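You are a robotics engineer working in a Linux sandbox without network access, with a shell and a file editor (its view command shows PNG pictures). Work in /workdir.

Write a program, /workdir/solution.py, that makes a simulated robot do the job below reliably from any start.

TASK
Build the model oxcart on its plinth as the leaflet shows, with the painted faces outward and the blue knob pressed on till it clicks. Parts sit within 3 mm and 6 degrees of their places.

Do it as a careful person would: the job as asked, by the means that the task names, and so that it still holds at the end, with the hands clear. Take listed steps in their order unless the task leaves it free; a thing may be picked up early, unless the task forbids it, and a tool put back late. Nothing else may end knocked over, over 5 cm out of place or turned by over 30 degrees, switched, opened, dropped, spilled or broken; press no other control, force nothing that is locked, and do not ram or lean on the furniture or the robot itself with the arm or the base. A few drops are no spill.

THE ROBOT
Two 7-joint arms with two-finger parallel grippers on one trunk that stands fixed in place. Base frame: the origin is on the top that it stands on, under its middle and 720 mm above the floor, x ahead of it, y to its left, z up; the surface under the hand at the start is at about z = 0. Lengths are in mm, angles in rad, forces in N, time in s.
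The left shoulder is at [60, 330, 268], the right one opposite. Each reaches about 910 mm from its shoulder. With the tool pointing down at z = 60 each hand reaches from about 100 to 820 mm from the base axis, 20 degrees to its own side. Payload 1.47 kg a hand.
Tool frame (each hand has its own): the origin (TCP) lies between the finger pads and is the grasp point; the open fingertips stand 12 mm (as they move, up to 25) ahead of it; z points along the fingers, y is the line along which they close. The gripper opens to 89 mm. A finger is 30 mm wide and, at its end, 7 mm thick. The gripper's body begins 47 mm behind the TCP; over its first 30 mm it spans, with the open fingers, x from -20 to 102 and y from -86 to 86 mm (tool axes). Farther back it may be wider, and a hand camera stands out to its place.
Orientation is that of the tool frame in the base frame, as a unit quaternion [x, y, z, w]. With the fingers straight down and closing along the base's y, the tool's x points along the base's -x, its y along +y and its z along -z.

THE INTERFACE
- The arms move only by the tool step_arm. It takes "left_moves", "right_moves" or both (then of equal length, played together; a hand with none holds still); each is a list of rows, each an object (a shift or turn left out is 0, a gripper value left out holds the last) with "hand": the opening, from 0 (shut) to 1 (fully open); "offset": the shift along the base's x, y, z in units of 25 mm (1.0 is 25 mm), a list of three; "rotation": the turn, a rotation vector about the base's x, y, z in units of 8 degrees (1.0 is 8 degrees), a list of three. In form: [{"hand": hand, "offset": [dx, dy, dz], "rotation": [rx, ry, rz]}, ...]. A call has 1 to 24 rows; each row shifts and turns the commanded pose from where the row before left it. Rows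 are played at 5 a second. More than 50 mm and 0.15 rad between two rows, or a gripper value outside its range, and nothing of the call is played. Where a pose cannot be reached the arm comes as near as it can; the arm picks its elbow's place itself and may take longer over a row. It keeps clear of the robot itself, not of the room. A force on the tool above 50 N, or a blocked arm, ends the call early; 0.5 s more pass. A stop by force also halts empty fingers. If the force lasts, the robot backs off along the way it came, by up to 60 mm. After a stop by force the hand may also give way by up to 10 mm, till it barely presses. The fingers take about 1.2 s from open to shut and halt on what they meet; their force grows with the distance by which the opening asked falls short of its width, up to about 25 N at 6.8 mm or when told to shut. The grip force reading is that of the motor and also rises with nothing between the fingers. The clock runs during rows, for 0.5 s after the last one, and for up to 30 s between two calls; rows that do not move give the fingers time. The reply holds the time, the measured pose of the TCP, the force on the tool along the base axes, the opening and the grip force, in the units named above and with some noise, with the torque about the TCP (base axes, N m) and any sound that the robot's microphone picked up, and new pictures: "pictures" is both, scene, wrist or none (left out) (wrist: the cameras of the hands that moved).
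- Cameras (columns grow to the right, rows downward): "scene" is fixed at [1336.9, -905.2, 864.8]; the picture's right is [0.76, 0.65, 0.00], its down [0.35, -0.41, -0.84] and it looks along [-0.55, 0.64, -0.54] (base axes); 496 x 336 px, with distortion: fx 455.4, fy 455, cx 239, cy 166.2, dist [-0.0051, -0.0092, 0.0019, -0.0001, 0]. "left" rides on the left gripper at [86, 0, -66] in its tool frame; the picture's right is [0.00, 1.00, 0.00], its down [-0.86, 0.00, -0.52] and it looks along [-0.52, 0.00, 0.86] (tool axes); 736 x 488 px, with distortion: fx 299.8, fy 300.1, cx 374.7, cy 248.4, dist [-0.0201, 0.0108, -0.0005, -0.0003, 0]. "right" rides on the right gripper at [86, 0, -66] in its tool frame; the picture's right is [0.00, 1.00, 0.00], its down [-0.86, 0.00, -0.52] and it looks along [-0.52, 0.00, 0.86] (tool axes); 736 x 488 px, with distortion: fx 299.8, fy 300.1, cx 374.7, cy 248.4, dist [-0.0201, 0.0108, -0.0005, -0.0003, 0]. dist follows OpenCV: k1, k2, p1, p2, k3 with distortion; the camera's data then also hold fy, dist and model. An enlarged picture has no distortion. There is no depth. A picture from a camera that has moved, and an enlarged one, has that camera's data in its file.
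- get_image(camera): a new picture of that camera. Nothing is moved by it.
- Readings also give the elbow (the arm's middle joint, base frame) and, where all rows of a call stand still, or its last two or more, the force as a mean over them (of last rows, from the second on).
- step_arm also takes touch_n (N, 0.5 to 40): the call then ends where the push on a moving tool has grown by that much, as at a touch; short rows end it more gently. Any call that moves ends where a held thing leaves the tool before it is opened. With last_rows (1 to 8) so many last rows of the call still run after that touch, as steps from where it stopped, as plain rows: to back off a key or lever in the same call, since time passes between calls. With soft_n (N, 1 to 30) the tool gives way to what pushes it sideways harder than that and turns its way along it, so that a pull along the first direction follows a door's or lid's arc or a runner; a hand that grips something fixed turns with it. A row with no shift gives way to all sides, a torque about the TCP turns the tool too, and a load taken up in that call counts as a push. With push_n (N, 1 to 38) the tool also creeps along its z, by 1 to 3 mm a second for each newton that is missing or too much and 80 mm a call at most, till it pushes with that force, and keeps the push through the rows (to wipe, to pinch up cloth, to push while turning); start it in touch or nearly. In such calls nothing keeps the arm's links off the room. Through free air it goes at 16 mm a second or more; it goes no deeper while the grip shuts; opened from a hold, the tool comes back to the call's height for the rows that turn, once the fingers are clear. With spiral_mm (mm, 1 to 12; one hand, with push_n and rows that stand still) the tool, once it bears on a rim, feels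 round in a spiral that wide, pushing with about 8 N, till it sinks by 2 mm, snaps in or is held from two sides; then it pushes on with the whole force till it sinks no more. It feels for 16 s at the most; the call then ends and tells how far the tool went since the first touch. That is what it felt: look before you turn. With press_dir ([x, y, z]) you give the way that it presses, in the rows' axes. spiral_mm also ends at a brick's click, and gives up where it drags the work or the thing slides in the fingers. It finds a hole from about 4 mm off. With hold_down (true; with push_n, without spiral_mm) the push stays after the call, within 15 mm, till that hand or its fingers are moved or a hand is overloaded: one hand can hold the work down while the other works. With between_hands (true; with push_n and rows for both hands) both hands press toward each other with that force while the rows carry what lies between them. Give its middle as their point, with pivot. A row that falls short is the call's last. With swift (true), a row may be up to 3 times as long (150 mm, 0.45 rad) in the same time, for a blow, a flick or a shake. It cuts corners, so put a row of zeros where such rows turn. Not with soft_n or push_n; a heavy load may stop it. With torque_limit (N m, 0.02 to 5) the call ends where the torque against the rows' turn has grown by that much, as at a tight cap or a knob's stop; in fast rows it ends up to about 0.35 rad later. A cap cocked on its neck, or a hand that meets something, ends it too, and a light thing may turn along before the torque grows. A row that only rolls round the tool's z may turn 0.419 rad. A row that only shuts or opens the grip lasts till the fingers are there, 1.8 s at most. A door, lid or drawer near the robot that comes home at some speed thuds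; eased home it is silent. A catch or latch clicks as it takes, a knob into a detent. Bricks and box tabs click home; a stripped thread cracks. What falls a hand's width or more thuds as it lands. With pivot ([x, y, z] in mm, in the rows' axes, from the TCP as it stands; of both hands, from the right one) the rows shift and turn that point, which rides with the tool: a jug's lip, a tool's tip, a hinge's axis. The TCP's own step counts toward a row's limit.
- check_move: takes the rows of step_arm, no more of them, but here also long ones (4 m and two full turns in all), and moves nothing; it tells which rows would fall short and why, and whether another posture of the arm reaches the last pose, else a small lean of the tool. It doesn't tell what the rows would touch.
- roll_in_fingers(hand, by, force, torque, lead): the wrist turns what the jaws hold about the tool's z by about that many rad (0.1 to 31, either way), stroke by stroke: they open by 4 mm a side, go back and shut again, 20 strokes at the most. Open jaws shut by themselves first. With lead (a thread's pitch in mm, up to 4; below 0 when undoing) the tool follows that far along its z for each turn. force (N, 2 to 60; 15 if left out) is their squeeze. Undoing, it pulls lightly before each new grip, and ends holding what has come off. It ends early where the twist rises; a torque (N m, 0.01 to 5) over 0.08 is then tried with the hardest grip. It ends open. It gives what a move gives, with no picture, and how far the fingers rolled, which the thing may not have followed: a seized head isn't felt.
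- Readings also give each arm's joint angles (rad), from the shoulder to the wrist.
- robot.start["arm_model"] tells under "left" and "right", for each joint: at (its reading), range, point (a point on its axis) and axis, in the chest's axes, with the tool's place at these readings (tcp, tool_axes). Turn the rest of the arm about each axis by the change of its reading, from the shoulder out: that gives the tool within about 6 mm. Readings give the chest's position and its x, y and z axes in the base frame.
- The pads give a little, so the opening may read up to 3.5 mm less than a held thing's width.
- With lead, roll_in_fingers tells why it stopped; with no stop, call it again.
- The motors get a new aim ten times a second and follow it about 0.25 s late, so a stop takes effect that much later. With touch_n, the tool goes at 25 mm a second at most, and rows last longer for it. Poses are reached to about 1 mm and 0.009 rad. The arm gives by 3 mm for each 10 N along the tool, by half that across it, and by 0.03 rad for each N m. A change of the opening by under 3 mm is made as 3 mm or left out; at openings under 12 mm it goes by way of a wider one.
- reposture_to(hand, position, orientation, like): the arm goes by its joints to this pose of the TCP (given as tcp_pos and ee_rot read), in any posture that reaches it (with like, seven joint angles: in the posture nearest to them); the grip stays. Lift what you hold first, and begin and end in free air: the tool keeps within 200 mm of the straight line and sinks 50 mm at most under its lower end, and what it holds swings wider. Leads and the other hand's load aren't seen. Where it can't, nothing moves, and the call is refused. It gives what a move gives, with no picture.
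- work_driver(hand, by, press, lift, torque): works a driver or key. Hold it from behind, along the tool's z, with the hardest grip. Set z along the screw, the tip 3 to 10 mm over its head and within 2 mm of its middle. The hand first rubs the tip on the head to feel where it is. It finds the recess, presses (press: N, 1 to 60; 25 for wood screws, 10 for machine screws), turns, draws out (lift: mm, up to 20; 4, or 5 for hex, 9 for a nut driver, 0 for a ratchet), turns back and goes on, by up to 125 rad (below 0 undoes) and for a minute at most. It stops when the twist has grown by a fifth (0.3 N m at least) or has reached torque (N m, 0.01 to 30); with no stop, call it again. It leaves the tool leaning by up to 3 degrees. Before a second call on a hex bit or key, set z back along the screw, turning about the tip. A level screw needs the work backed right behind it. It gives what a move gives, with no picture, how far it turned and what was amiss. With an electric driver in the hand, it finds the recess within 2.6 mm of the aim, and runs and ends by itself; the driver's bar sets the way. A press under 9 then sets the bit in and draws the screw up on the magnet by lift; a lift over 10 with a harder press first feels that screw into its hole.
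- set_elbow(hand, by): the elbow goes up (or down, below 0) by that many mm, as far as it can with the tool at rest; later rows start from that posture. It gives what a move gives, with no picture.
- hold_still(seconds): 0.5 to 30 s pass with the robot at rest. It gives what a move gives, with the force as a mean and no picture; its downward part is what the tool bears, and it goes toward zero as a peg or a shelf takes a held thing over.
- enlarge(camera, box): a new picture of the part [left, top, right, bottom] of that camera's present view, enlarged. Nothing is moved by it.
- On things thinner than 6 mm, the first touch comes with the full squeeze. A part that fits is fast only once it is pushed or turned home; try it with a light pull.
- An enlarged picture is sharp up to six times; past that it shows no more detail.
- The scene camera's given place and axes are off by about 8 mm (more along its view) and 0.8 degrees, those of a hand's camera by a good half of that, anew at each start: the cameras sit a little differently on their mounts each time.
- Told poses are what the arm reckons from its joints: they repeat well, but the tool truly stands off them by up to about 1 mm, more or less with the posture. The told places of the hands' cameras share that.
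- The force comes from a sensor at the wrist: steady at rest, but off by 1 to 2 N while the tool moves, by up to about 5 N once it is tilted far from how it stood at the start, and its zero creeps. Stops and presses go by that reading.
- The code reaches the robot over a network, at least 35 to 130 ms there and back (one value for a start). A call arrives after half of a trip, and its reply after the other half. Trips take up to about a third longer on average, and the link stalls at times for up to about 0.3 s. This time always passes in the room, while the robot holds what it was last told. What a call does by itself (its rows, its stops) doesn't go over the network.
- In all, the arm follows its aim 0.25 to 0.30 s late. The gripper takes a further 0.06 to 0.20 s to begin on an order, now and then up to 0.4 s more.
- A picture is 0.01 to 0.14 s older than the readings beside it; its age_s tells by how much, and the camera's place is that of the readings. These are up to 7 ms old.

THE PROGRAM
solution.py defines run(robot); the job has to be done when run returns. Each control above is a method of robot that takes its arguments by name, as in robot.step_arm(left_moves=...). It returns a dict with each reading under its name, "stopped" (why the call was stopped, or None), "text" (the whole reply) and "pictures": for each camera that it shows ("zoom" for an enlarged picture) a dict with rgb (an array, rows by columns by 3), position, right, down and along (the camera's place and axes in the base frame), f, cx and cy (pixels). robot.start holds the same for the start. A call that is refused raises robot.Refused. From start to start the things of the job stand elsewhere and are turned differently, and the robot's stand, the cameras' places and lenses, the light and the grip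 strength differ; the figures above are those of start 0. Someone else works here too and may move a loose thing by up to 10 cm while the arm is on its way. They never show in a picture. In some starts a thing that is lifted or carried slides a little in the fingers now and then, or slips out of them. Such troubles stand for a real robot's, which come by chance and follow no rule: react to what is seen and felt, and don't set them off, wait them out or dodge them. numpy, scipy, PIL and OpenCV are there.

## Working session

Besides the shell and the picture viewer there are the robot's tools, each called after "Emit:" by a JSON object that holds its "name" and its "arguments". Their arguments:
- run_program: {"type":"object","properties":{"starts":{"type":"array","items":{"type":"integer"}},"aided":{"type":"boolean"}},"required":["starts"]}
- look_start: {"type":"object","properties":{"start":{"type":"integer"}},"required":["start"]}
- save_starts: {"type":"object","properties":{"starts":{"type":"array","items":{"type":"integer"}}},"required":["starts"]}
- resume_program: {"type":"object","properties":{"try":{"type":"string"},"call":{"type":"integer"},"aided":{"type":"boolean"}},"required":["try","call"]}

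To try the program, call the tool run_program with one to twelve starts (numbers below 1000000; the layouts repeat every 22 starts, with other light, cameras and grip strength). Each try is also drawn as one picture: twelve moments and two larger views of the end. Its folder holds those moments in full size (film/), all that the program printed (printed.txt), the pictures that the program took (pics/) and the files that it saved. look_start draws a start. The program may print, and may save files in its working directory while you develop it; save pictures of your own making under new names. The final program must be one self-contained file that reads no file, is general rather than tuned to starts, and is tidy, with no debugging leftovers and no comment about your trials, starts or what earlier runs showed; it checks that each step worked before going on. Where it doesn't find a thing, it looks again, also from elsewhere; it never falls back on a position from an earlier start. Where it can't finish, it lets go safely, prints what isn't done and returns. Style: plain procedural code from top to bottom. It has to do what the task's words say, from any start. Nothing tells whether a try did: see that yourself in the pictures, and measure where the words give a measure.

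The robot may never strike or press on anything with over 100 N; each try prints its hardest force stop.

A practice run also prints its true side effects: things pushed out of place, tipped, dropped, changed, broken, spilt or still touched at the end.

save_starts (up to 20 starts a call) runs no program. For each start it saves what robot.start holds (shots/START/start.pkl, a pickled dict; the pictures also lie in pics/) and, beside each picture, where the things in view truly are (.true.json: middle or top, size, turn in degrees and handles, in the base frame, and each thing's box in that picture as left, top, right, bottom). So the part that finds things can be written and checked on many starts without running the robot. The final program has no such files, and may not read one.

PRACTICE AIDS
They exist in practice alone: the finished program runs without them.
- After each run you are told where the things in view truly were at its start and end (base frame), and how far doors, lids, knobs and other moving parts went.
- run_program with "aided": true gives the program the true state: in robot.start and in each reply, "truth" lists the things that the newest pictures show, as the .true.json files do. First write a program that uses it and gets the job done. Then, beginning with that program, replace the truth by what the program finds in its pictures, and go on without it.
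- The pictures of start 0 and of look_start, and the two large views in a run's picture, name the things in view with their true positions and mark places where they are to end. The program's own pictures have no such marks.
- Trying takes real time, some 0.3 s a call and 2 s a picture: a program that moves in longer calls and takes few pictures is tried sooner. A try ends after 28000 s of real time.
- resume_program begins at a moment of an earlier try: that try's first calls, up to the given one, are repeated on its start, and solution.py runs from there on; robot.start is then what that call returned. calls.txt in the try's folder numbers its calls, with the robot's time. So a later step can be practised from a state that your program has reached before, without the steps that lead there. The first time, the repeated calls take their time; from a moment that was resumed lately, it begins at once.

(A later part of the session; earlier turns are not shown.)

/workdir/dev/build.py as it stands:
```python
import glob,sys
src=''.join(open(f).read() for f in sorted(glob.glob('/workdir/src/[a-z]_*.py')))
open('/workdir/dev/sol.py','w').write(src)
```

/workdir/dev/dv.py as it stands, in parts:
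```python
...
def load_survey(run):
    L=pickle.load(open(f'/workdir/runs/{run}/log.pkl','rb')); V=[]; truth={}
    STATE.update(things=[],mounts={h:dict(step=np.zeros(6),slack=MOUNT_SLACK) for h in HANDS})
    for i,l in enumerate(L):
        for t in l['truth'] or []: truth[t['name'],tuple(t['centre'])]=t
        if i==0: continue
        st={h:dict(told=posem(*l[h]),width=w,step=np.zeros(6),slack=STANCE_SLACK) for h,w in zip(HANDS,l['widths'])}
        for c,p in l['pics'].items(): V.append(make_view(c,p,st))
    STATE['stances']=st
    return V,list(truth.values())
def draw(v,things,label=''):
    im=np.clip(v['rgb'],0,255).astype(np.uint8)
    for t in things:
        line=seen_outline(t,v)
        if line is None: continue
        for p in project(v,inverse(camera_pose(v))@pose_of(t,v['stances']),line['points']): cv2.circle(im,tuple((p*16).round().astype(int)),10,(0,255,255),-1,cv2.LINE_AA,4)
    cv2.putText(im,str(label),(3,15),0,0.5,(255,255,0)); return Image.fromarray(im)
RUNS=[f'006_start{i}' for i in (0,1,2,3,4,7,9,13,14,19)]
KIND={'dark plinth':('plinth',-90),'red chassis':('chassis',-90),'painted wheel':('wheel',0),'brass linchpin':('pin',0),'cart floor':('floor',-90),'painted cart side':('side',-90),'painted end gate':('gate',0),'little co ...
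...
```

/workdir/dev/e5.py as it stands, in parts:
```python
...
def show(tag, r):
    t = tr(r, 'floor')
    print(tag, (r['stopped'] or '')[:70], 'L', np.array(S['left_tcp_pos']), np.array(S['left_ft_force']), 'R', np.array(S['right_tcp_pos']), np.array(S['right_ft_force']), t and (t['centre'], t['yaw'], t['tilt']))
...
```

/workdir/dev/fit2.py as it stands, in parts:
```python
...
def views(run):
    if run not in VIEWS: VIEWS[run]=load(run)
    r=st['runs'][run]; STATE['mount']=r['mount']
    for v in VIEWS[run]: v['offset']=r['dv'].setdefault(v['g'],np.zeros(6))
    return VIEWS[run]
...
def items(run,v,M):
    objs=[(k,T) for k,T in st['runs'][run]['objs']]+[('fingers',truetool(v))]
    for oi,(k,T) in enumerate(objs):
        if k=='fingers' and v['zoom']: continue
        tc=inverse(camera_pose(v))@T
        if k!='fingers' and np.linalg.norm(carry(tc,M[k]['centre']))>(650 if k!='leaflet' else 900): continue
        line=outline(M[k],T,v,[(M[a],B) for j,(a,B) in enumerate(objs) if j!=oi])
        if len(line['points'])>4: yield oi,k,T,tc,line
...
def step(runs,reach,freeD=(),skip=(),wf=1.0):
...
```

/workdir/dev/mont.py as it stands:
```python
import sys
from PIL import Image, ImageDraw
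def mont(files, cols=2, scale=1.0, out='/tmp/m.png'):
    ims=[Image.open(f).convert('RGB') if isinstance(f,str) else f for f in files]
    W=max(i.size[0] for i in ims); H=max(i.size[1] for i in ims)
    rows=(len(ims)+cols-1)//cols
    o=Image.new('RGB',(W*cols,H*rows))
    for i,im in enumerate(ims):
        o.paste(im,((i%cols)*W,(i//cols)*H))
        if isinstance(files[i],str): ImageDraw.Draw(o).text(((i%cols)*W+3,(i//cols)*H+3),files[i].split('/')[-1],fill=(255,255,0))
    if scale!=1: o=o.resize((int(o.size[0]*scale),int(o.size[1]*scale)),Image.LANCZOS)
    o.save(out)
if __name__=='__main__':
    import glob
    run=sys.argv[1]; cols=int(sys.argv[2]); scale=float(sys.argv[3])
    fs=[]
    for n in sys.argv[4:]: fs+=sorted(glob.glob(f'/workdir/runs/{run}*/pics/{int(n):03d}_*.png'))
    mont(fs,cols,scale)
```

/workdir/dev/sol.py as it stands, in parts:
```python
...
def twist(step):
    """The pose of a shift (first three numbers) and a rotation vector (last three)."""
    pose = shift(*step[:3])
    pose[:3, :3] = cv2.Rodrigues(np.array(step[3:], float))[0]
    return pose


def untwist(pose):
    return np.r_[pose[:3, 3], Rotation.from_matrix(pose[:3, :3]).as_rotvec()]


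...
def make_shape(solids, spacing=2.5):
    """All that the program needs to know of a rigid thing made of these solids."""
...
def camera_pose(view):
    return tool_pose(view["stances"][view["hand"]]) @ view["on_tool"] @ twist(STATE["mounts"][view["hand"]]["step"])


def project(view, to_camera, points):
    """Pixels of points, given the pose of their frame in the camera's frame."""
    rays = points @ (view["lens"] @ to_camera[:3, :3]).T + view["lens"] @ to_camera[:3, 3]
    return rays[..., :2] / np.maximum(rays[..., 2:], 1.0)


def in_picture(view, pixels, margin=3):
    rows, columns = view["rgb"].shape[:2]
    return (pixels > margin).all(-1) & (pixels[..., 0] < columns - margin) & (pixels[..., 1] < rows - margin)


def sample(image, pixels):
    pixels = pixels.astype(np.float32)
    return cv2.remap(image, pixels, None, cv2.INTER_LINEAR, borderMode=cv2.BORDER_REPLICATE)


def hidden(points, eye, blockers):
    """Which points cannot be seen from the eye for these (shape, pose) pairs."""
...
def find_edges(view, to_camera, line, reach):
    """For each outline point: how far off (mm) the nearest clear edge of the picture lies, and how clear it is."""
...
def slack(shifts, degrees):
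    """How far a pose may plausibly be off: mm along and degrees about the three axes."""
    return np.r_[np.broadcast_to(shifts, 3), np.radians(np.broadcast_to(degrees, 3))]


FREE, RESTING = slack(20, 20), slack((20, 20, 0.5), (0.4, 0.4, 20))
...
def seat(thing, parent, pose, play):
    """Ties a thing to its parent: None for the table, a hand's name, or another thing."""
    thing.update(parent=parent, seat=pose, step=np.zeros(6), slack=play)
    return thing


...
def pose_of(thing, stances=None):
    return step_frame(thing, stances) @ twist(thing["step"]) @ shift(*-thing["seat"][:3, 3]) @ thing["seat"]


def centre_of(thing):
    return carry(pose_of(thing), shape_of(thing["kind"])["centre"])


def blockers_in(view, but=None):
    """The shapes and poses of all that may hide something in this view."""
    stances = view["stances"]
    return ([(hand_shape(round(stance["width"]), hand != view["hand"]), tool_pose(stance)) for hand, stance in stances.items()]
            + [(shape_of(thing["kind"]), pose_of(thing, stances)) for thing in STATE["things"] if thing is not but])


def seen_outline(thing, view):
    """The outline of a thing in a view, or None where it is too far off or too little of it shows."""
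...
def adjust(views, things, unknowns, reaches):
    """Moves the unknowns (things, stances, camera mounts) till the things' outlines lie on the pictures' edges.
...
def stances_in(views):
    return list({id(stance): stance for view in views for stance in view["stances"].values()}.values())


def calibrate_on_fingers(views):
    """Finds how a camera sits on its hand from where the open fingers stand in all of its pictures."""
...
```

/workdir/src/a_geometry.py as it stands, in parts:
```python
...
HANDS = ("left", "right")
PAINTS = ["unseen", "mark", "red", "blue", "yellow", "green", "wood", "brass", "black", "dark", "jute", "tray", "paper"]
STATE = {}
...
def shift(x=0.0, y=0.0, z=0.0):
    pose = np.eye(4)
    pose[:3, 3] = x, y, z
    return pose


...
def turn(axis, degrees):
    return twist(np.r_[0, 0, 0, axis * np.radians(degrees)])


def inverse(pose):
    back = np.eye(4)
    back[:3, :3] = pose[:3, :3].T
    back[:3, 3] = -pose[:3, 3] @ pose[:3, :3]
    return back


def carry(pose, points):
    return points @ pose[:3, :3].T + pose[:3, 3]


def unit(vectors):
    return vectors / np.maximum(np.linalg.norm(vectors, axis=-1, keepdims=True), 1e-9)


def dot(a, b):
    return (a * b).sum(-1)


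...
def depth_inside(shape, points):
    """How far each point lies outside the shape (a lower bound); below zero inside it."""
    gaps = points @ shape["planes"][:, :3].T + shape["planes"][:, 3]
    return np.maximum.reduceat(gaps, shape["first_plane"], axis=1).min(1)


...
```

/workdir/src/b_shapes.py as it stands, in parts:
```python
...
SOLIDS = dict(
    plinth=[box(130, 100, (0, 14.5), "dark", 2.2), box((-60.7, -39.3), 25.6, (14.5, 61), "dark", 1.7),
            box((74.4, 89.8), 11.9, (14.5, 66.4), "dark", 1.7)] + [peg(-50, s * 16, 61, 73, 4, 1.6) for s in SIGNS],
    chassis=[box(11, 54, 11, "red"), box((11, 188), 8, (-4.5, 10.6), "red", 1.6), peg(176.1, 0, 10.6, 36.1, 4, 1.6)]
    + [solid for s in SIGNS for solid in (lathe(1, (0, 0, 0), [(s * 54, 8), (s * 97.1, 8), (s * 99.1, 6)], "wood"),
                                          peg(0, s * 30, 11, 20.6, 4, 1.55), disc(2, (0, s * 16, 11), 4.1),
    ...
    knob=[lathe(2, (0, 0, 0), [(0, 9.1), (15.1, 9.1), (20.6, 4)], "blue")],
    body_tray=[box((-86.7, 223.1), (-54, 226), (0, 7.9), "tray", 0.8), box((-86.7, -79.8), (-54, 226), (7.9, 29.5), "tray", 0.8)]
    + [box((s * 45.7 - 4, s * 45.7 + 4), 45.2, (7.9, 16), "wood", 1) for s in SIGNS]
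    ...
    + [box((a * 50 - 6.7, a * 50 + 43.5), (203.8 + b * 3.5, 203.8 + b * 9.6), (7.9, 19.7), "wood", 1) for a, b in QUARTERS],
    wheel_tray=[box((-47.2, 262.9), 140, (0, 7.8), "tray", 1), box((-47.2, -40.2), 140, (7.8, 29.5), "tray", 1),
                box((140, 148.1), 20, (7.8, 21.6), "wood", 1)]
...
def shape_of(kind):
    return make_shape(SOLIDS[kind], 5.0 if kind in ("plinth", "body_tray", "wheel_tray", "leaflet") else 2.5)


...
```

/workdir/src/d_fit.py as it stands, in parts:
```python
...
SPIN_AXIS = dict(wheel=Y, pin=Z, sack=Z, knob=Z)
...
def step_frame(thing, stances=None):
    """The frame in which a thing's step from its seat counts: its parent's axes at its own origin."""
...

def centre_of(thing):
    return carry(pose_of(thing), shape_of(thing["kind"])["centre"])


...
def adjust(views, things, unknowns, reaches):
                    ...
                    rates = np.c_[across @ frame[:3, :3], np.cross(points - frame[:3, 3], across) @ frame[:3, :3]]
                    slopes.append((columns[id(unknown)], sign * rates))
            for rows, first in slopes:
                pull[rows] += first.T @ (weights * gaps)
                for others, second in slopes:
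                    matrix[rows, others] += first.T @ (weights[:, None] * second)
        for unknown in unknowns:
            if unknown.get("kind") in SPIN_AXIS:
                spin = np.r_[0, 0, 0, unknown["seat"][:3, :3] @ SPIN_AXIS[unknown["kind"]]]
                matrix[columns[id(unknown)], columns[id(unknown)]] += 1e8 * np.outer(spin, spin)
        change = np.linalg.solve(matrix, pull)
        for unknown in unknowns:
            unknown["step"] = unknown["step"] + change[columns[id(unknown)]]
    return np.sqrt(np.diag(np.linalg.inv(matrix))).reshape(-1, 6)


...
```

```bash
cd /workdir/src && sed -i 's/PAINTS = \[.*/PAINTS = ["unseen", "mark", "red", "blue", "yellow", "green", "wood", "brass", "black", "paper", "dark", "tray", "table", "room"]/' a_geometry.py && sed -i 's/"jute"/"wood"/g' b_shapes.py && cat > e_find.py <<'EOF'


# ---------------------------------------------------------------- colours

TABLE_COLOUR = np.array([139.0, 87.0, 48.0])
# Paint, how common it is, then the mean and the spread of log(red / green), log(blue / green) and log brightness.
SHADES = [("table", 0.6, 0.51, -0.62, 4.0, 0.07, 0.1, 0.3), ("table", 4, 0.43, -0.53, 4.53, 0.04, 0.07, 0.15),
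          ("tray", 0.5, 0.26, -0.28, 4.1, 0.06, 0.06, 0.3), ("tray", 1.2, 0.21, -0.27, 4.72, 0.03, 0.04, 0.17),
          ("dark", 0.2, 0.6, -0.45, 3.6, 0.07, 0.11, 0.3), ("dark", 0.5, 0.45, -0.26, 4.18, 0.06, 0.05, 0.17),
          ("dark", 0.3, 0.31, -0.18, 4.53, 0.06, 0.04, 0.2), ("room", 0.7, 0.66, -0.14, 4.27, 0.07, 0.05, 0.2),
          ("red", 0.7, 1.17, -0.44, 3.73, 0.22, 0.12, 0.3), ("red", 0.5, 0.88, -0.27, 4.39, 0.22, 0.1, 0.25),
          ("blue", 0.3, 0.05, 0.2, 3.6, 0.15, 0.15, 0.46), ("blue", 0.7, -0.26, 0.4, 3.95, 0.14, 0.12, 0.35),
          ("yellow", 0.3, 0.38, -1.27, 4.3, 0.06, 0.28, 0.26), ("yellow", 0.7, 0.32, -1.1, 4.85, 0.05, 0.22, 0.17),
          ("green", 0.4, -0.3, -0.57, 3.9, 0.18, 0.1, 0.25), ("green", 0.6, -0.48, -0.52, 4.48, 0.14, 0.08, 0.2),
          ("wood", 0.5, 0.33, -0.5, 4.45, 0.06, 0.05, 0.24), ("wood", 1, 0.27, -0.46, 4.97, 0.04, 0.05, 0.17),
          ("brass", 0.25, 0.62, -1.2, 3.68, 0.08, 0.2, 0.2), ("brass", 0.25, 0.46, -0.84, 4.14, 0.08, 0.16, 0.27),
          ("black", 0.7, 0.18, -0.1, 3.55, 0.1, 0.09, 0.33), ("paper", 1, 0.1, -0.12, 5.25, 0.04, 0.04, 0.2)]
TINT_LOW, TINT_STEP, TINT_BINS = np.array([-1.0, -1.9, 2.4]), np.array([0.025, 0.025, 0.2]), (112, 112, 16)


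@functools.lru_cache(None)
def paint_chances():
    """For each paint and each bin of colours, the chance that such a pixel shows that paint."""
    tints = TINT_LOW + TINT_STEP * (np.indices(TINT_BINS).reshape(3, -1).T + 0.5)
    chances = np.zeros((len(PAINTS), len(tints)), np.float32)
    for paint, weight, *numbers in SHADES:
        mean, spread = np.reshape(numbers, (2, 3))
        chances[PAINTS.index(paint)] += weight / spread.prod() * (1 + (((tints - mean) / spread) ** 2).sum(1) / 12) ** -7.5
    return chances / (chances.sum(0) + 0.1)


def tint_of(rgb):
    logs = np.log(rgb + 8)
    return np.stack([logs[..., 0] - logs[..., 1], logs[..., 2] - logs[..., 1], logs.mean(-1)], axis=-1)


def balance_colours(views):
    """Sets a camera's colour gains so that the table top has its usual colour."""
    spots = np.mgrid[250:700:8, -500:500:8, 0:1].reshape(3, -1).T
    pixels = [project(view, inverse(camera_pose(view)), spots) for view in views]
    colours = np.concatenate([sample(view["rgb"], at[None])[0][in_picture(view, at)] for view, at in zip(views, pixels)])
    gain = np.ones(3)
    for width in (0.25, 0.15, 0.15):
        like = (np.abs(tint_of(colours * gain) - tint_of(TABLE_COLOUR)) < (width, width, 0.7)).all(1)
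        gain = TABLE_COLOUR / np.median(colours[like], axis=0)
    STATE["gains"][views[0]["hand"]] = gain.astype(np.float32)


def tint_bins(view):
    if "bins" not in view:
        cells = ((tint_of(view["rgb"] * STATE["gains"][view["hand"]]) - TINT_LOW) / TINT_STEP).astype(np.int32)
        view["bins"] = np.ravel_multi_index(np.moveaxis(cells, -1, 0), TINT_BINS, mode="clip").astype(np.int32)
    return view["bins"]


# ---------------------------------------------------------------- finding things

TABLE_AREA = np.array([(215, -560), (735, 560)])


def known_scene(view, but=None):
    """The view with, for every third pixel, the depth of the nearest known thing and whether that thing explains its colour."""
    rows, columns = (np.array(view["rgb"].shape[:2]) + 2) // 3
    rays = np.stack([*np.meshgrid(np.arange(columns) * 3 + 1, np.arange(rows) * 3 + 1), np.ones((rows, columns))], -1)
    rays = (rays @ np.linalg.inv(view["lens"]).T).astype(np.float32)
    depth, claimed = np.full((rows, columns), 1e4, np.float32), np.zeros((rows, columns), np.uint8)
    to_camera = inverse(camera_pose(view))
    for shape, pose in blockers_in(view, but):
        pose = to_camera @ pose
        solids = [solid for solid in shape["solids"] if not solid.get("flat")]
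        for solid, planes in zip(solids, np.split(shape["planes"], shape["first_plane"][1:])):
            pixels = project(view, pose, solid["corners"]) / 3
            (left, top), (right, bottom) = np.clip([pixels.min(0), pixels.max(0) + 1], 0, (columns, rows)).astype(int)
            if left == right or top == bottom or carry(pose, solid["corners"])[:, 2].max() < 5:
                continue
            normals = pose[:3, :3] @ planes[:, :3].T
            rates = rays[top:bottom, left:right] @ normals.astype(np.float32) + np.float32(1e-12)
            crossings = (pose[:3, 3] @ normals - planes[:, 3]).astype(np.float32) / rates
            enter, leave = np.where(rates < 0, crossings, 0).max(2), np.where(rates > 0, crossings, 1e4).min(2)
            nearer = (enter < leave) & (enter < depth[top:bottom, left:right])
            depth[top:bottom, left:right][nearer] = enter[nearer]
            claimed[top:bottom, left:right][nearer] = solid["paint"] not in ("tray", "dark")
    return dict(view, bins=tint_bins(view), to_camera=to_camera, depth=depth, claimed=cv2.dilate(claimed, np.ones((3, 3))))


def paint_evidence(scene, points, paints):
    """From -1 to 1: whether the picture shows these paints at these points; 0 where it cannot tell."""
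    pixels = project(scene, scene["to_camera"], points)
    distance = points @ scene["to_camera"][2, :3] + scene["to_camera"][2, 3]
    shown = in_picture(scene, pixels, 1) & (distance > 20) & (distance < 620)
    columns, rows = np.moveaxis(np.where(shown[..., None], pixels + 0.5, 0).astype(np.int32), -1, 0)
    shown &= scene["depth"][rows // 3, columns // 3] > distance - 4
    evidence = 2 * paint_chances()[paints, scene["bins"][rows, columns]] - 1
    return np.where(scene["claimed"][rows // 3, columns // 3] & (evidence > 0), 0.25, 1) * evidence * shown, shown


def merit(shape, poses, scenes, count):
    """How well each of these poses of a shape explains the colours in the pictures."""
    skin = shape["skin"][shape["skin"][:, 6] > 1][:count]
    turns = poses[:, :3, :3].transpose(0, 2, 1)
    points, normals = skin[:, :3] @ turns + poses[:, None, :3, 3], skin[:, 3:6] @ turns
    total = np.zeros(len(poses))
    for scene in scenes:
        facing = np.maximum(dot(unit(inverse(scene["to_camera"])[:3, 3] - points), normals), 0)
        total += (facing * (paint_evidence(scene, points, skin[:, 6].astype(int))[0] * 0.75 + 0.0)).mean(1)
    return 4 * total / len(scenes)


def moved_poses(pose, frame, steps):
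    """A pose moved by each of the steps, which count in the given frame."""
    moves = np.tile(np.eye(4), (len(steps), 1, 1))
    moves[:, :3, :3], moves[:, :3, 3] = Rotation.from_rotvec(steps[:, 3:]).as_matrix(), steps[:, :3]
    return frame @ moves @ inverse(frame) @ pose


def best_pose_near(shape, pose, frame, spread, scenes, rounds=6):
    """Searches about a pose, in ever narrower random steps, for the one that best explains the colours."""
    mean, width = np.zeros(6), spread
    for _ in range(rounds):
        steps = mean + width * STATE["dice"].normal(size=(120, 6))
        merits = merit(shape, moved_poses(pose, frame, steps), scenes, 200) - 0.002 * ((steps / spread) ** 2).sum(1)
        best = np.argsort(-merits)[:14]
        mean, width = steps[best].mean(0), 0.35 * width + 0.75 * steps[best].std(0)
    return merits[best].mean(), moved_poses(pose, frame, mean[None])[0]


def agreement(thing, views):
    """The shares of a thing's outline and of its paint that the views bear out, and how many of its points they show."""
    edges, paints = [], []
    for view in views:
        line = seen_outline(thing, view)
        if line is None:
            continue
        pose, camera = pose_of(thing, view["stances"]), camera_pose(view)
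        gaps, clarity = find_edges(view, inverse(camera) @ pose, line, 2.0)
        edges += list((np.minimum(2 * clarity, 1) * (np.abs(gaps) < 0.5 + line["pixel"]))[line["rim"]])
        skin = shape_of(thing["kind"])["skin"][:400]
        points = carry(pose, skin[:, :3])
        pixels = project(view, inverse(camera), points)
        facing = dot(unit(camera[:3, 3] - points), skin[:, 3:6] @ pose[:3, :3].T) > 0.3
        keep = np.flatnonzero(facing & (skin[:, 6] > 1) & in_picture(view, pixels))
        keep = keep[~hidden(points[keep], camera[:3, 3], blockers_in(view))]
        columns, rows = (pixels[keep] + 0.5).astype(int).T
        paints += list(paint_chances()[skin[keep, 6].astype(int), tint_bins(view)[rows, columns]])
    return sum(edges) / (len(edges) + 3), sum(paints) / (len(paints) + 3), len(edges)


def ground_level(spot):
    """The height of the table, tray, plinth or cart floor under a spot."""
    level = 0.0
    for thing in STATE["things"]:
        if thing["kind"] in ("plinth", "body_tray", "wheel_tray", "floor"):
            corners, pose = SOLIDS[thing["kind"]][0]["corners"], pose_of(thing)
            inside = carry(inverse(pose), np.r_[spot[:2], pose[2, 3]])[:2]
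            if (inside > corners.min(0)[:2]).all() and (inside < corners.max(0)[:2]).all():
                level = max(level, carry(pose, corners)[:, 2].mean() + np.ptp(corners[:, 2]) / 2)
    return level


def rests_of(kind):
    """The ways in which a thing can rest on level ground, as poses with its centre over the origin."""
    upright, on_end, on_flank, upended = np.eye(4), turn(X, 90), turn(Y, 90), turn(X, 180)
    turns = dict(leaflet=[turn(Y, -30.7)], wheel=[on_end, turn(X, -90), upright], pin=[upright, on_end, upended],
                 sack=[upright, on_end], knob=[upright, on_end], floor=[upright], chassis=[upright, upended],
                 side=[on_end, turn(X, -90)], gate=[on_end, upright], bar=[upright, on_flank], yoke=[upright, on_flank, upended])
    rests = []
    for rest in turns.get(kind, [upright]):
        corners = carry(rest, shape_of(kind)["corners"])
        rests.append(shift(*-(corners.min(0) + corners.max(0))[:2] / 2, -corners[:, 2].min()) @ rest)
    return rests


def likely_spots(shape, scenes, area, heights, count):
    """The places in an area where most of a shape's chief paint shows that nothing known accounts for."""
    paints = shape["skin"][:, 6].astype(int)
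    size = np.sqrt(sum(ConvexHull(solid["corners"]).area for solid in shape["solids"] if not solid.get("flat"))) / 8
    cell = max(4.0, size / 4)
    grid = np.stack(np.meshgrid(*(np.arange(low, high, cell) for low, high in np.transpose(area)), heights, indexing="ij"), -1)
    votes, seen = np.zeros(grid.shape[:3]), np.zeros(grid.shape[:3])
    for scene in scenes:
        evidence, shown = paint_evidence(scene, grid, np.bincount(paints[paints > 1]).argmax())
        votes, seen = votes + np.maximum(evidence, 0), seen + shown
    votes = cv2.GaussianBlur(votes / (seen + 1.5), (0, 0), size / cell / 1.5).reshape(-1)
    grid, spots = grid.reshape(-1, 3), []
    while len(spots) < count and votes.max() > 0.01:
        spots.append(grid[votes.argmax()])
        votes[np.linalg.norm(grid - spots[-1], axis=1) < 2.5 * size] = 0
    return spots


def search(kind, views, area=TABLE_AREA, anyhow=False):
    """Looks for a thing of this kind that is not yet known: at rest on the ground or, with anyhow, lying in any way."""
    shape, rests, dice = shape_of(kind), rests_of(kind), STATE["dice"]
    scenes = [known_scene(view) for view in views]
    heights = np.arange(8, 180, 12) if anyhow else np.unique([carry(rest, shape["centre"])[2].round() + 4 for rest in rests])
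    guesses = []
    for spot in likely_spots(shape, scenes, area, heights, 2 if shape["radius"] > 150 else 5):
        near = [scene for scene in scenes if in_picture(scene, project(scene, scene["to_camera"], spot), -shape["radius"] / 2)]
        starts = [(shift(*spot[:2], ground_level(spot)) @ rest, (1, 1, 0, 0, 0, 1), 600) for rest in rests]
        starts += [(shift(*spot - shape["centre"]), np.ones(6), 3000)] * anyhow
        for pose, free, count in starts * bool(near):
            steps = np.c_[dice.normal(0, 0.25 * shape["radius"], (count, 3)), dice.uniform(-np.pi, np.pi, (count, 3))] * free
            poses = moved_poses(pose, shift(*carry(pose, shape["centre"])), steps)
            pose = poses[merit(shape, poses, near, 100).argmax()]
            tilt = 12 if all(free) else 0.3 if shape["radius"] > 150 else 5
            spread = slack((2 + shape["radius"] / 8,) * 2 + (tilt / 2,), (tilt, tilt, 10))
            guesses.append(best_pose_near(shape, pose, shift(*carry(pose, shape["centre"])), spread, near))
    found = []
    for worth, pose in sorted(guesses, key=lambda guess: -guess[0])[:3]:
        thing = seat(dict(kind=kind), None, pose, FREE)
        STATE["things"].append(thing)
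        adjust(views, [thing], [thing], (6, 4, 3, 2) if shape["radius"] > 30 else (3, 2, 2))
        edges, paint, count = agreement(thing, views)
        found.append((edges * paint, thing, (worth, edges, paint, count)))
        STATE["things"].pop()
    return sorted(found, key=lambda f: -f[0])
EOF
cd ../dev && sed -i "s/STATE.update(things=\[\],/STATE.update(things=[],gains={},dice=np.random.default_rng(0),/" dv.py && cat >> dv.py <<'EOF'
def prep(run):
    V,T=load_survey(run)
    for h in HANDS: W=[v for v in V if v['hand']==h]; calibrate_on_fingers(W); balance_colours(W)
    return V,T
def paintmap(v):
    cols=np.array([[0,0,0],[0,0,0],[255,0,0],[0,0,255],[255,255,0],[0,255,0],[255,200,150],[255,0,255],[40,40,40],[255,255,255],[90,0,40],[130,130,130],[130,80,20],[0,90,90]],np.float32)
    return Image.fromarray((paint_chances().T@cols)[tint_bins(v)].astype(np.uint8))
EOF
python - <<'EOF'
from dv import *
ims=[]
for run,ids in (('006_start7',(0,1,8)),('006_start9',(5,3,10)),('006_start13',(0,2,8))):
    V,T=prep(run); print(STATE['gains']); ims+=[paintmap(V[i]) for i in ids]
mont(ims,3,0.8)
EOF
```

```text
{'left': array([0.9 , 0.87, 0.84], dtype=float32), 'right': array([0.88, 0.86, 0.82], dtype=float32)}
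{'left': array([1.03, 1.02, 1.  ], dtype=float32), 'right': array([0.99, 1.01, 1.  ], dtype=float32)}
{'left': array([1.07, 1.09, 1.13], dtype=float32), 'right': array([0.92, 0.94, 0.92], dtype=float32)}
```

View /tmp/m.png

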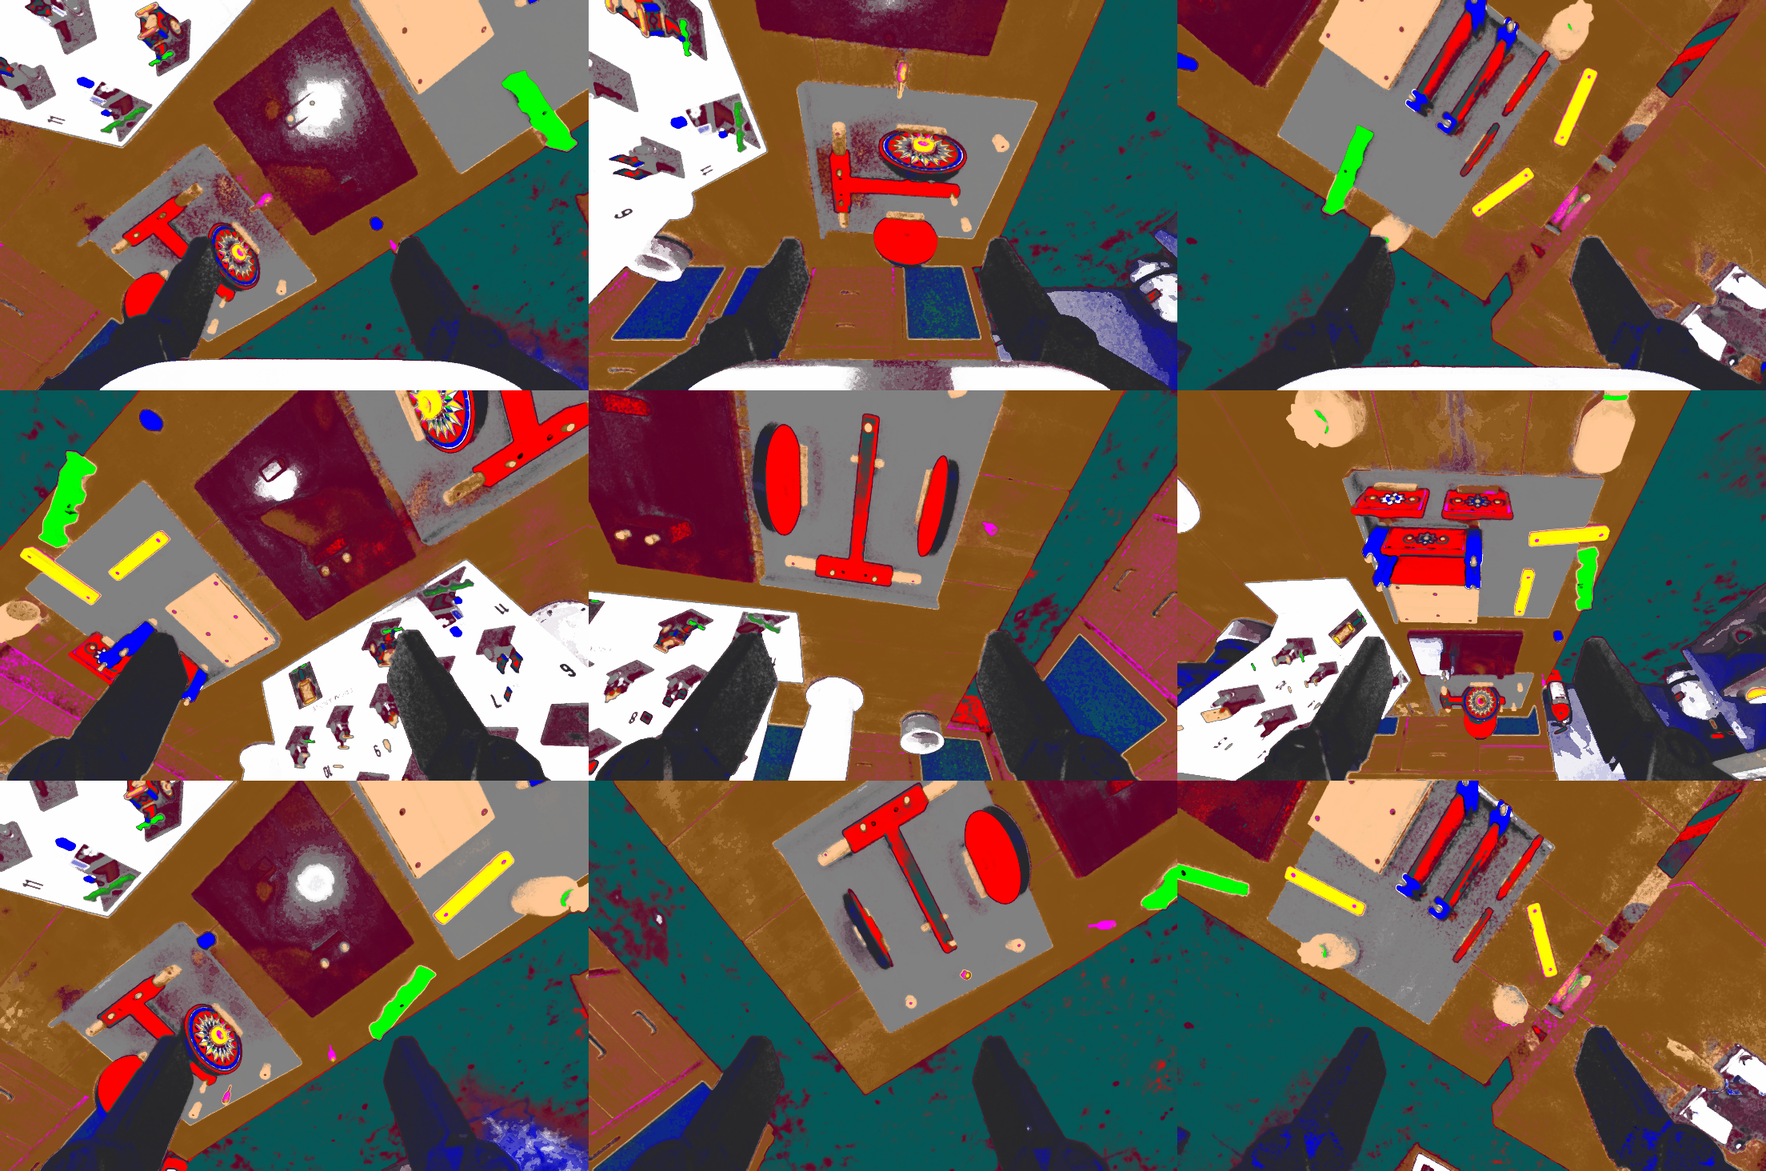

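```bash
cd /workdir/dev && python - <<'EOF'
s=open('../src/e_find.py').read()
s=s.replace('''    return chances / (chances.sum(0) + 0.1)
''','''    chances /= chances.sum(0) + 0.1
    for paint, lookalike in (("red", "room"), ("brass", "yellow"), ("black", "blue")):
        chances[PAINTS.index(paint)] += 0.5 * chances[PAINTS.index(lookalike)]
    return chances
''').replace("(facing * (paint_evidence(scene, points, skin[:, 6].astype(int))[0] * 0.75 + 0.0))","(facing * paint_evidence(scene, points, skin[:, 6].astype(int))[0])")
open('../src/e_find.py','w').write(s)
s=open('../src/b_shapes.py').read()
s=s.replace('''

@functools.lru_cache(None)
def shape_of(kind):
    return make_shape(SOLIDS[kind], 5.0 if kind in ("plinth", "body_tray", "wheel_tray", "leaflet") else 2.5)
''','''HALF_TURN = turn(Z, 180)
HOLDERS = dict(
    wheel_tray=[("chassis", shift(0, 0, 26.8)), ("wheel", shift(112.3, 85, 63)), ("wheel", shift(112.3, -85, 63) @ HALF_TURN)],
    body_tray=[("floor", shift(0.35, 0.7, 16)), ("side", shift(3.3, 105.7, 20.2) @ HALF_TURN), ("side", shift(3.3, 155.8, 20.2)),
               ("gate", shift(-31.6, 203.8, 8)), ("gate", shift(68.4, 203.8, 8))])
SOLIDS.update({"full_" + tray: SOLIDS[tray] + [dict(solid, corners=carry(pose, solid["corners"]))
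                                               for kind, pose in parts for solid in SOLIDS[kind]] for tray, parts in HOLDERS.items()})


@functools.lru_cache(None)
def shape_of(kind):
    return make_shape(SOLIDS[kind], 5.0 if kind in ("plinth", "leaflet") or "tray" in kind else 2.5)
''')
open('../src/b_shapes.py','w').write(s)
EOF
cat > t11.py <<'EOF'
from dv import *
import sys
for run in RUNS if len(sys.argv)<2 else sys.argv[1:]:
    V,T=prep(run); t0=time.time(); print(run)
    def find(k):
        t1=time.time(); f=search(k,V); t=f[0][1]; STATE['things'].append(t); c=centre_of(t)
        tr=[x for x in T if KIND.get(x['name'],('knob',))[0]==k]; e=min([np.linalg.norm(c-x['centre']) for x in tr]+[999])
        print('  %-15s'%k,c.round(),'err %.1f'%e,'up %.2f'%pose_of(t)[2,2],np.array(f[0][2]),'next',np.array(f[-1][2][:3]),'%.1fs'%(time.time()-t1)); return t
    for k in ('full_wheel_tray','full_body_tray','plinth','leaflet'): find(k)
    th=STATE['things'][:3]
    adjust(V,th,th+stances_in(V)+list(STATE['mounts'].values()),(5,3,2))
    for k in ('yoke','bar','bar','sack','sack','knob','pin','pin'): find(k)
    mont([draw(V[i],STATE['things'],run) for i in (0,3,5,6,8,11)],3,0.8)
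EOF
python t11.py 006_start0 006_start9 006_start7
```

```text
006_start0
  full_wheel_tray [ 524. -286.   59.] err 999.0 up 1.00 [   0.25    0.39    0.65 6621.  ] next [-0.02  0.26  0.43] 1.8s
  full_body_tray  [539. 237.  45.] err 999.0 up 1.00 [  -0.08    0.33    0.57 7147.  ] next [0.03 0.22 0.4 ] 1.9s
  plinth          [474. -12.  37.] err 6.0 up 1.00 [   0.61    0.49    0.77 2249.  ] next [0.68 0.47 0.78] 0.8s
  leaflet         [201. -54. 129.] err 999.0 up 0.86 [   0.39    0.44    0.77 1048.  ] next [0.3  0.33 0.75] 0.6s
  yoke            [649. 188.  16.] err 5.2 up 1.00 [  0.78   0.68   0.94 791.  ] next [0.77 0.68 0.93] 2.9s
  bar             [562. 188.  10.] err 4.9 up 1.00 [  0.58   0.75   0.87 771.  ] next [0.59 0.61 0.91] 2.4s
  bar             [604. 188.   9.] err 5.0 up -0.10 [  0.58   0.68   0.91 348.  ] next [0.64 0.62 0.92] 2.4s
  sack            [603. 412.  38.] err 2.2 up 0.99 [  0.5    0.75   0.91 526.  ] next [0.44 0.81 0.76] 1.9s
  sack            [453. 474.  37.] err 1.2 up 1.00 [  0.44   0.8    0.76 556.  ] next [0.41 0.79 0.75] 1.9s
  knob            [ 483. -517.   12.] err 999.0 up 0.99 [ 0.33  0.83  0.71 89.  ] next [0.25 0.46 0.68] 1.7s
  pin             [ 666. -119.   21.] err 2.0 up 1.00 [  0.29   0.82   0.71 337.  ] next [0.29 0.82 0.7 ] 2.1s
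  pin             [679. -12.  20.] err 1.0 up 1.00 [  0.23   0.89   0.62 357.  ] next [0.18 0.6  0.58] 2.1s
006_start9
  full_wheel_tray [ 520. -342.   59.] err 999.0 up 1.00 [   0.26    0.32    0.67 5762.  ] next [0.02 0.21 0.39] 1.6s
  full_body_tray  [491. 206.  45.] err 999.0 up 1.00 [   0.07    0.67    0.77 6740.  ] next [0.02 0.25 0.45] 1.7s
  plinth          [471. -90.  36.] err 1.4 up 1.00 [   0.68    0.42    0.79 2413.  ] next [0.78 0.35 0.79] 0.8s
  leaflet         [176. -42. 130.] err 999.0 up 0.87 [  0.36   0.42   0.77 895.  ] next [0.33 0.26 0.73] 0.6s
  yoke            [683. 166.   9.] err 2.1 up 0.99 [   0.82    0.75    0.93 1071.  ] next [0.81 0.72 0.93] 2.8s
  bar             [625. 265.  14.] err 1.6 up 1.00 [  0.76   0.93   0.9  904.  ] next [0.84 0.77 0.94] 2.3s
  bar             [579. 143.  13.] err 1.3 up 1.00 [  0.7    0.83   0.9  787.  ] next [0.68 0.62 0.86] 2.6s
  sack            [626. 398.  23.] err 1.0 up -0.01 [  0.51   0.93   0.9  631.  ] next [0.5  0.54 0.82] 2.2s
  sack            [356. 411.  37.] err 1.4 up 1.00 [  0.49   0.85   0.84 687.  ] next [0.45 0.83 0.84] 2.2s
  knob            [677.  -2.  12.] err 999.0 up 1.00 [  0.59   0.89   0.79 198.  ] next [0.55 0.62 0.75] 1.8s
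  pin             [ 683. -212.   20.] err 2.7 up 0.99 [  0.21   0.74   0.68 192.  ] next [0.23 0.69 0.69] 2.1s
  pin             [ 491. -513.   33.] err 13.0 up 1.00 [ 0.11  0.95  0.75 93.  ] next [0.13 0.63 0.67] 1.9s
006_start7
  full_wheel_tray [ 501. -304.   59.] err 999.0 up 1.00 [   0.31    0.44    0.79 6573.  ] next [0.2  0.24 0.51] 1.8s
  full_body_tray  [504. 266.  45.] err 999.0 up 1.00 [   0.15    0.65    0.82 5879.  ] next [0.1 0.3 0.4] 1.9s
  plinth          [475. -11.  37.] err 1.8 up 1.00 [   0.54    0.67    0.74 2369.  ] next [0.51 0.59 0.74] 1.0s
  leaflet         [199. -49. 128.] err 999.0 up 0.86 [   0.34    0.52    0.74 1009.  ] next [0.35 0.51 0.76] 0.7s
  yoke            [640. 243.  20.] err 0.6 up 1.00 [   0.82    0.9     0.96 1101.  ] next [0.73 0.9  0.95] 3.3s
  bar             [375. 465.   5.] err 2.8 up 0.98 [  0.43   0.9    0.85 542.  ] next [0.43 0.83 0.86] 2.1s
  bar             [537. 452.   6.] err 1.7 up 0.99 [  0.38   0.99   0.91 394.  ] next [0.38 0.87 0.9 ] 2.0s
  sack            [320. 390.  37.] err 1.7 up 1.00 [  0.51   0.89   0.86 697.  ] next [0.49 0.86 0.81] 2.1s
  sack            [684. 344.  37.] err 1.3 up 1.00 [  0.48   0.88   0.83 594.  ] next [0.46 0.85 0.81] 1.9s
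  knob            [644. -25.  11.] err 999.0 up 1.00 [  0.49   0.93   0.76 223.  ] next [0.52 0.62 0.74] 1.9s
  pin             [692. -25.  23.] err 2.3 up 1.00 [  0.02   0.88   0.59 264.  ] next [-0.02  0.64  0.45] 2.6s
  pin             [ 494. -143.   16.] err 9.9 up -1.00 [ -0.03   0.69   0.46 424.  ] next [-0.02  0.61  0.44] 2.7s
```

```bash
cd /workdir/dev && python - <<'EOF'
s=open('../src/e_find.py').read()
s=s.replace('evidence = 2 * paint_chances()[paints, scene["bins"][rows, columns]] - 1','evidence = np.minimum(3 * paint_chances()[paints, scene["bins"][rows, columns]] - 1, 1)')
s=s.replace("pin=[upright, on_end, upended]","pin=[upright, on_end]").replace("rounds=6","rounds=8").replace("scenes, 200) - 0.002","scenes, 150 + int(shape[\"radius\"])) - 0.002")
a=s.index('def search')
s=s[:a]+'''def rough_guesses(kind, scenes, area, anyhow):
    """Poses of a thing that roughly explain the colours in an area, best first: (merit, pose, its ground pose, scenes)."""
    shape, rests, dice = shape_of(kind), rests_of(kind), STATE["dice"]
    heights = np.arange(8, 180, 12) if anyhow else np.unique([carry(rest, shape["centre"])[2].round() + 4 for rest in rests])
    guesses = []
    for spot in likely_spots(shape, scenes, area, heights, 2 if shape["radius"] > 150 else 5):
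        near = [scene for scene in scenes if in_picture(scene, project(scene, scene["to_camera"], spot), -shape["radius"] / 2)]
        starts = [(shift(*spot[:2], ground_level(spot)) @ rest, (1, 1, 0, 0, 0, 1), 250) for rest in rests]
        starts += [(shift(*spot - shape["centre"]), np.ones(6), 1000)] * anyhow
        for (pose, free, count), quarter in itertools.product(starts * bool(near), range(4)):
            steps = np.c_[dice.normal(0, 0.2 * shape["radius"] + 1, (count, 3)), dice.uniform(-np.pi, np.pi, (count, 2)),
                          (dice.random(count) + quarter - 2) * np.pi / 2] * free
            poses = moved_poses(pose, shift(*carry(pose, shape["centre"])), steps)
            merits = merit(shape, poses, near, 60 + int(shape["radius"])) * len(near) / (len(near) + 1)
            guesses.append((merits.max(), poses[merits.argmax()], not all(free), near))
    return sorted(guesses, key=lambda guess: -guess[0])


def search(kind, views, area=TABLE_AREA, anyhow=False):
    """Looks for a thing of this kind that is not yet known: at rest on the ground or, with anyhow, lying in any way."""
    shape = shape_of(kind)
    large = shape["radius"] > 150
    guesses = []
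    for _, pose, grounded, near in rough_guesses(kind, [known_scene(view) for view in views], area, anyhow)[:8]:
        tilt = 12 if not grounded else 0.3 if large else 4
        spread = slack((2 + shape["radius"] / 8,) * 2 + (tilt / 2,), (tilt, tilt, 10))
        frame = shift(*carry(pose, shape["centre"]))
        worth, better = best_pose_near(shape, pose, frame, spread, near)
        thing = seat(dict(kind=kind), None, pose, slack((50, 50, tilt / 2), (tilt, tilt, 50)) if grounded else FREE)
        guesses.append((worth * len(near) / (len(near) + 1), set_pose(thing, better)))
    found = []
    for worth, thing in sorted(guesses, key=lambda guess: -guess[0])[:4]:
        adjust(views, [thing], [thing], (12, 9, 6, 4, 3, 2) if large else (5, 3, 2, 2) if shape["radius"] > 30 else (3, 2, 2))
        edges, paint, count = agreement(thing, views)
        found.append((edges * paint * count / (count + 30), thing, (worth, edges, paint, count)))
    return sorted(found, key=lambda f: -f[0])
'''
s=s.replace("keep = keep[~hidden(points[keep], camera[:3, 3], blockers_in(view))]","keep = keep[~hidden(points[keep], camera[:3, 3], blockers_in(view, thing) + [(shape_of(thing[\"kind\"]), pose)])]")
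open('../src/e_find.py','w').write(s)
s=open('../src/d_fit.py').read()
s=s.replace('''def centre_of''','''def set_pose(thing, pose):
    """Puts a thing at a pose, keeping its seat."""
    thing["step"] = untwist(inverse(step_frame(thing)) @ pose @ inverse(thing["seat"]) @ shift(*thing["seat"][:3, 3]))
    return thing


def centre_of''')
s=s.replace('''            unknown["step"] = unknown["step"] + change[columns[id(unknown)]]
''','''            step, more = unknown["step"], change[columns[id(unknown)]]
            unknown["step"] = np.r_[step[:3] + more[:3], untwist(twist(more) @ twist(step))[3:]]
''').replace('''unknown["seat"][:3, :3] @ SPIN_AXIS''','''(twist(unknown["step"]) @ unknown["seat"])[:3, :3] @ SPIN_AXIS''')
open('../src/d_fit.py','w').write(s)
s=open('t11.py').read()
s=s.replace("print('  %-15s'%k,","if VERB or e>2.5 and e<900 or f[0][0]<.25: print('  %-15s'%k,").replace("; return t\n","\n        return t\n").replace("import sys","import sys\nVERB=len(sys.argv)>1")
open('t11.py','w').write(s)
EOF
python t11.py 006_start0 006_start7; python t11.py
```

```text
006_start0
  full_wheel_tray [ 515. -287.   59.] err 999.0 up 1.00 [   0.24    0.61    0.72 6676.  ] next [0.32 0.47 0.8 ] 7.0s
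  full_body_tray  [ 503. -288.   45.] err 999.0 up 1.00 [   0.14    0.25    0.45 3750.  ] next [0.09 0.21 0.31] 7.4s
  plinth          [472. -18.  37.] err 0.7 up 1.00 [   0.81    0.8     0.78 2324.  ] next [0.82 0.56 0.79] 4.2s
  leaflet         [198. -55. 129.] err 999.0 up 0.86 [   0.32    0.52    0.77 1049.  ] next [0.27 0.3  0.78] 3.9s
  yoke            [649. 188.  18.] err 2.4 up 1.00 [   0.79    0.91    0.96 1062.  ] next [0.77 0.88 0.95] 3.7s
  bar             [562. 187.  13.] err 1.5 up 1.00 [   0.71    0.92    0.87 1119.  ] next [0.71 0.73 0.89] 3.3s
  bar             [604. 187.  12.] err 2.9 up 0.99 [  0.63   0.88   0.88 935.  ] next [0.63 0.84 0.87] 3.3s
  sack            [603. 412.  39.] err 1.6 up 0.98 [  0.57   0.88   0.87 563.  ] next [0.58 0.87 0.76] 2.7s
  sack            [454. 474.  37.] err 1.2 up 1.00 [  0.54   0.87   0.77 547.  ] next [0.5  0.21 0.78] 2.9s
  knob            [ 484. -518.   11.] err 999.0 up 1.00 [ 0.33  0.96  0.81 81.  ] next [0.34 0.28 0.71] 2.2s
  pin             [ 665. -118.   21.] err 1.1 up 1.00 [  0.43   0.92   0.75 340.  ] next [0.43 0.93 0.73] 2.0s
  pin             [679. -11.  21.] err 1.0 up 1.00 [  0.34   0.93   0.66 359.  ] next [0.35 0.93 0.64] 2.0s
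006_start7
  full_wheel_tray [ 506. -304.   59.] err 999.0 up 1.00 [   0.31    0.66    0.82 6577.  ] next [0.26 0.48 0.72] 7.2s
  full_body_tray  [505. 266.  44.] err 999.0 up 1.00 [   0.24    0.78    0.81 5877.  ] next [0.16 0.39 0.18] 8.0s
  plinth          [476. -11.  37.] err 1.2 up 1.00 [   0.75    0.48    0.76 2370.  ] next [0.76 0.48 0.76] 4.9s
  leaflet         [197. -49. 129.] err 999.0 up 0.86 [  0.27   0.5    0.77 995.  ] next [0.22 0.32 0.77] 4.2s
  yoke            [640. 244.  20.] err 0.8 up 1.00 [   0.73    0.89    0.96 1102.  ] next [0.77 0.89 0.95] 4.0s
  bar             [375. 463.   6.] err 1.5 up 1.00 [  0.45   0.89   0.85 546.  ] next [0.46 0.82 0.86] 2.7s
  bar             [536. 451.   6.] err 1.4 up 0.99 [  0.4    0.99   0.9  395.  ] next [0.4  0.98 0.9 ] 2.5s
  sack            [319. 390.  37.] err 1.0 up 1.00 [  0.55   0.9    0.86 699.  ] next [0.51 0.82 0.82] 2.7s
  sack            [684. 345.  37.] err 0.9 up 1.00 [  0.51   0.83   0.83 582.  ] next [0.5  0.8  0.82] 2.4s
  knob            [644. -25.  11.] err 999.0 up 1.00 [  0.49   0.9    0.74 223.  ] next [0.49 0.88 0.71] 2.2s
  pin             [693. -24.  22.] err 1.9 up 1.00 [  0.12   0.94   0.6  259.  ] next [0.12 0.94 0.57] 2.0s
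  pin             [ 493. -151.    5.] err 4.3 up -0.04 [  0.12   0.72   0.46 295.  ] next [0.12 0.71 0.43] 2.3s
006_start0
  full_body_tray  [ 503. -288.   45.] err 999.0 up 1.00 [   0.14    0.25    0.45 3750.  ] next [0.09 0.21 0.31] 8.7s
  bar             [604. 187.  12.] err 2.9 up 0.99 [  0.63   0.88   0.88 935.  ] next [0.63 0.84 0.87] 3.7s
006_start1
  yoke            [653. 185.  18.] err 2.6 up 1.00 [  0.76   0.84   0.98 848.  ] next [0.78 0.8  0.98] 3.8s
  bar             [317. 265.   5.] err 3.8 up -0.15 [  0.53   0.79   0.81 783.  ] next [0.54 0.76 0.82] 3.2s
006_start2
  full_body_tray  [ 500. -352.   45.] err 999.0 up 1.00 [   0.15    0.23    0.46 3466.  ] next [0.13 0.19 0.3 ] 7.4s
  bar             [650. 191.  11.] err 5.6 up -0.18 [  0.75   0.88   0.9  660.  ] next [0.74 0.88 0.87] 2.9s
  pin             [ 645. -416.   20.] err 9.9 up 1.00 [ 0.05  0.79  0.61 43.  ] next [0.05 0.67 0.54] 1.7s
006_start3
  full_body_tray  [ 481. -322.   45.] err 999.0 up 1.00 [   0.15    0.21    0.51 4360.  ] next [0.17 0.31 0.3 ] 8.0s
  bar             [543. 148.  10.] err 4.8 up 1.00 [   0.7     0.73    0.86 1136.  ] next [0.7  0.65 0.9 ] 3.5s
  bar             [586. 146.  11.] err 3.6 up -0.14 [  0.69   0.72   0.89 801.  ] next [0.69 0.65 0.9 ] 3.6s
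  knob            [496. 250.  12.] err 999.0 up 1.00 [  0.42   0.33   0.71 252.  ] next [0.42 0.3  0.73] 2.3s
  pin             [ 630. -519.   19.] err 3.0 up 1.00 [  0.11   0.74   0.56 131.  ] next [0.11 0.74 0.54] 1.5s
  pin             [ 578. -467.   19.] err 11.0 up 1.00 [ 0.08  0.88  0.46 65.  ] next [0.08 0.88 0.44] 1.6s
006_start4
  sack            [299. 447.  33.] err 4.5 up 1.00 [  0.43   0.79   0.81 525.  ] next [0.41 0.75 0.79] 2.1s
006_start7
  pin             [ 493. -151.    5.] err 4.3 up -0.04 [  0.12   0.72   0.46 295.  ] next [0.12 0.71 0.43] 2.5s
006_start9
006_start13
  pin             [ 613. -325.   23.] err 5.8 up 1.00 [ -0.     0.76   0.43 244.  ] next [-0.    0.76  0.42] 1.8s
006_start14
  full_body_tray  [ 514. -336.   44.] err 999.0 up 1.00 [   0.16    0.4     0.54 4420.  ] next [0.15 0.23 0.51] 7.3s
  sack            [573. 184.  43.] err 2.6 up 1.00 [   0.59    0.82    0.84 1003.  ] next [0.58 0.83 0.76] 3.0s
  knob            [504. 259.  11.] err 999.0 up 1.00 [  0.35   0.37   0.7  259.  ] next [0.36 0.32 0.69] 2.3s
  pin             [485. 522.  20.] err 733.1 up 1.00 [ -0.06   0.12   0.28 158.  ] next [-0.07  0.08  0.31] 1.5s
006_start19
  bar             [646. 222.  12.] err 2.6 up -0.00 [  0.74   0.95   0.95 364.  ] next [0.74 0.82 0.97] 3.0s
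  pin             [ 598. -151.    3.] err 7.2 up -0.07 [  0.11   0.75   0.48 317.  ] next [0.07 0.6  0.42] 2.0s
```

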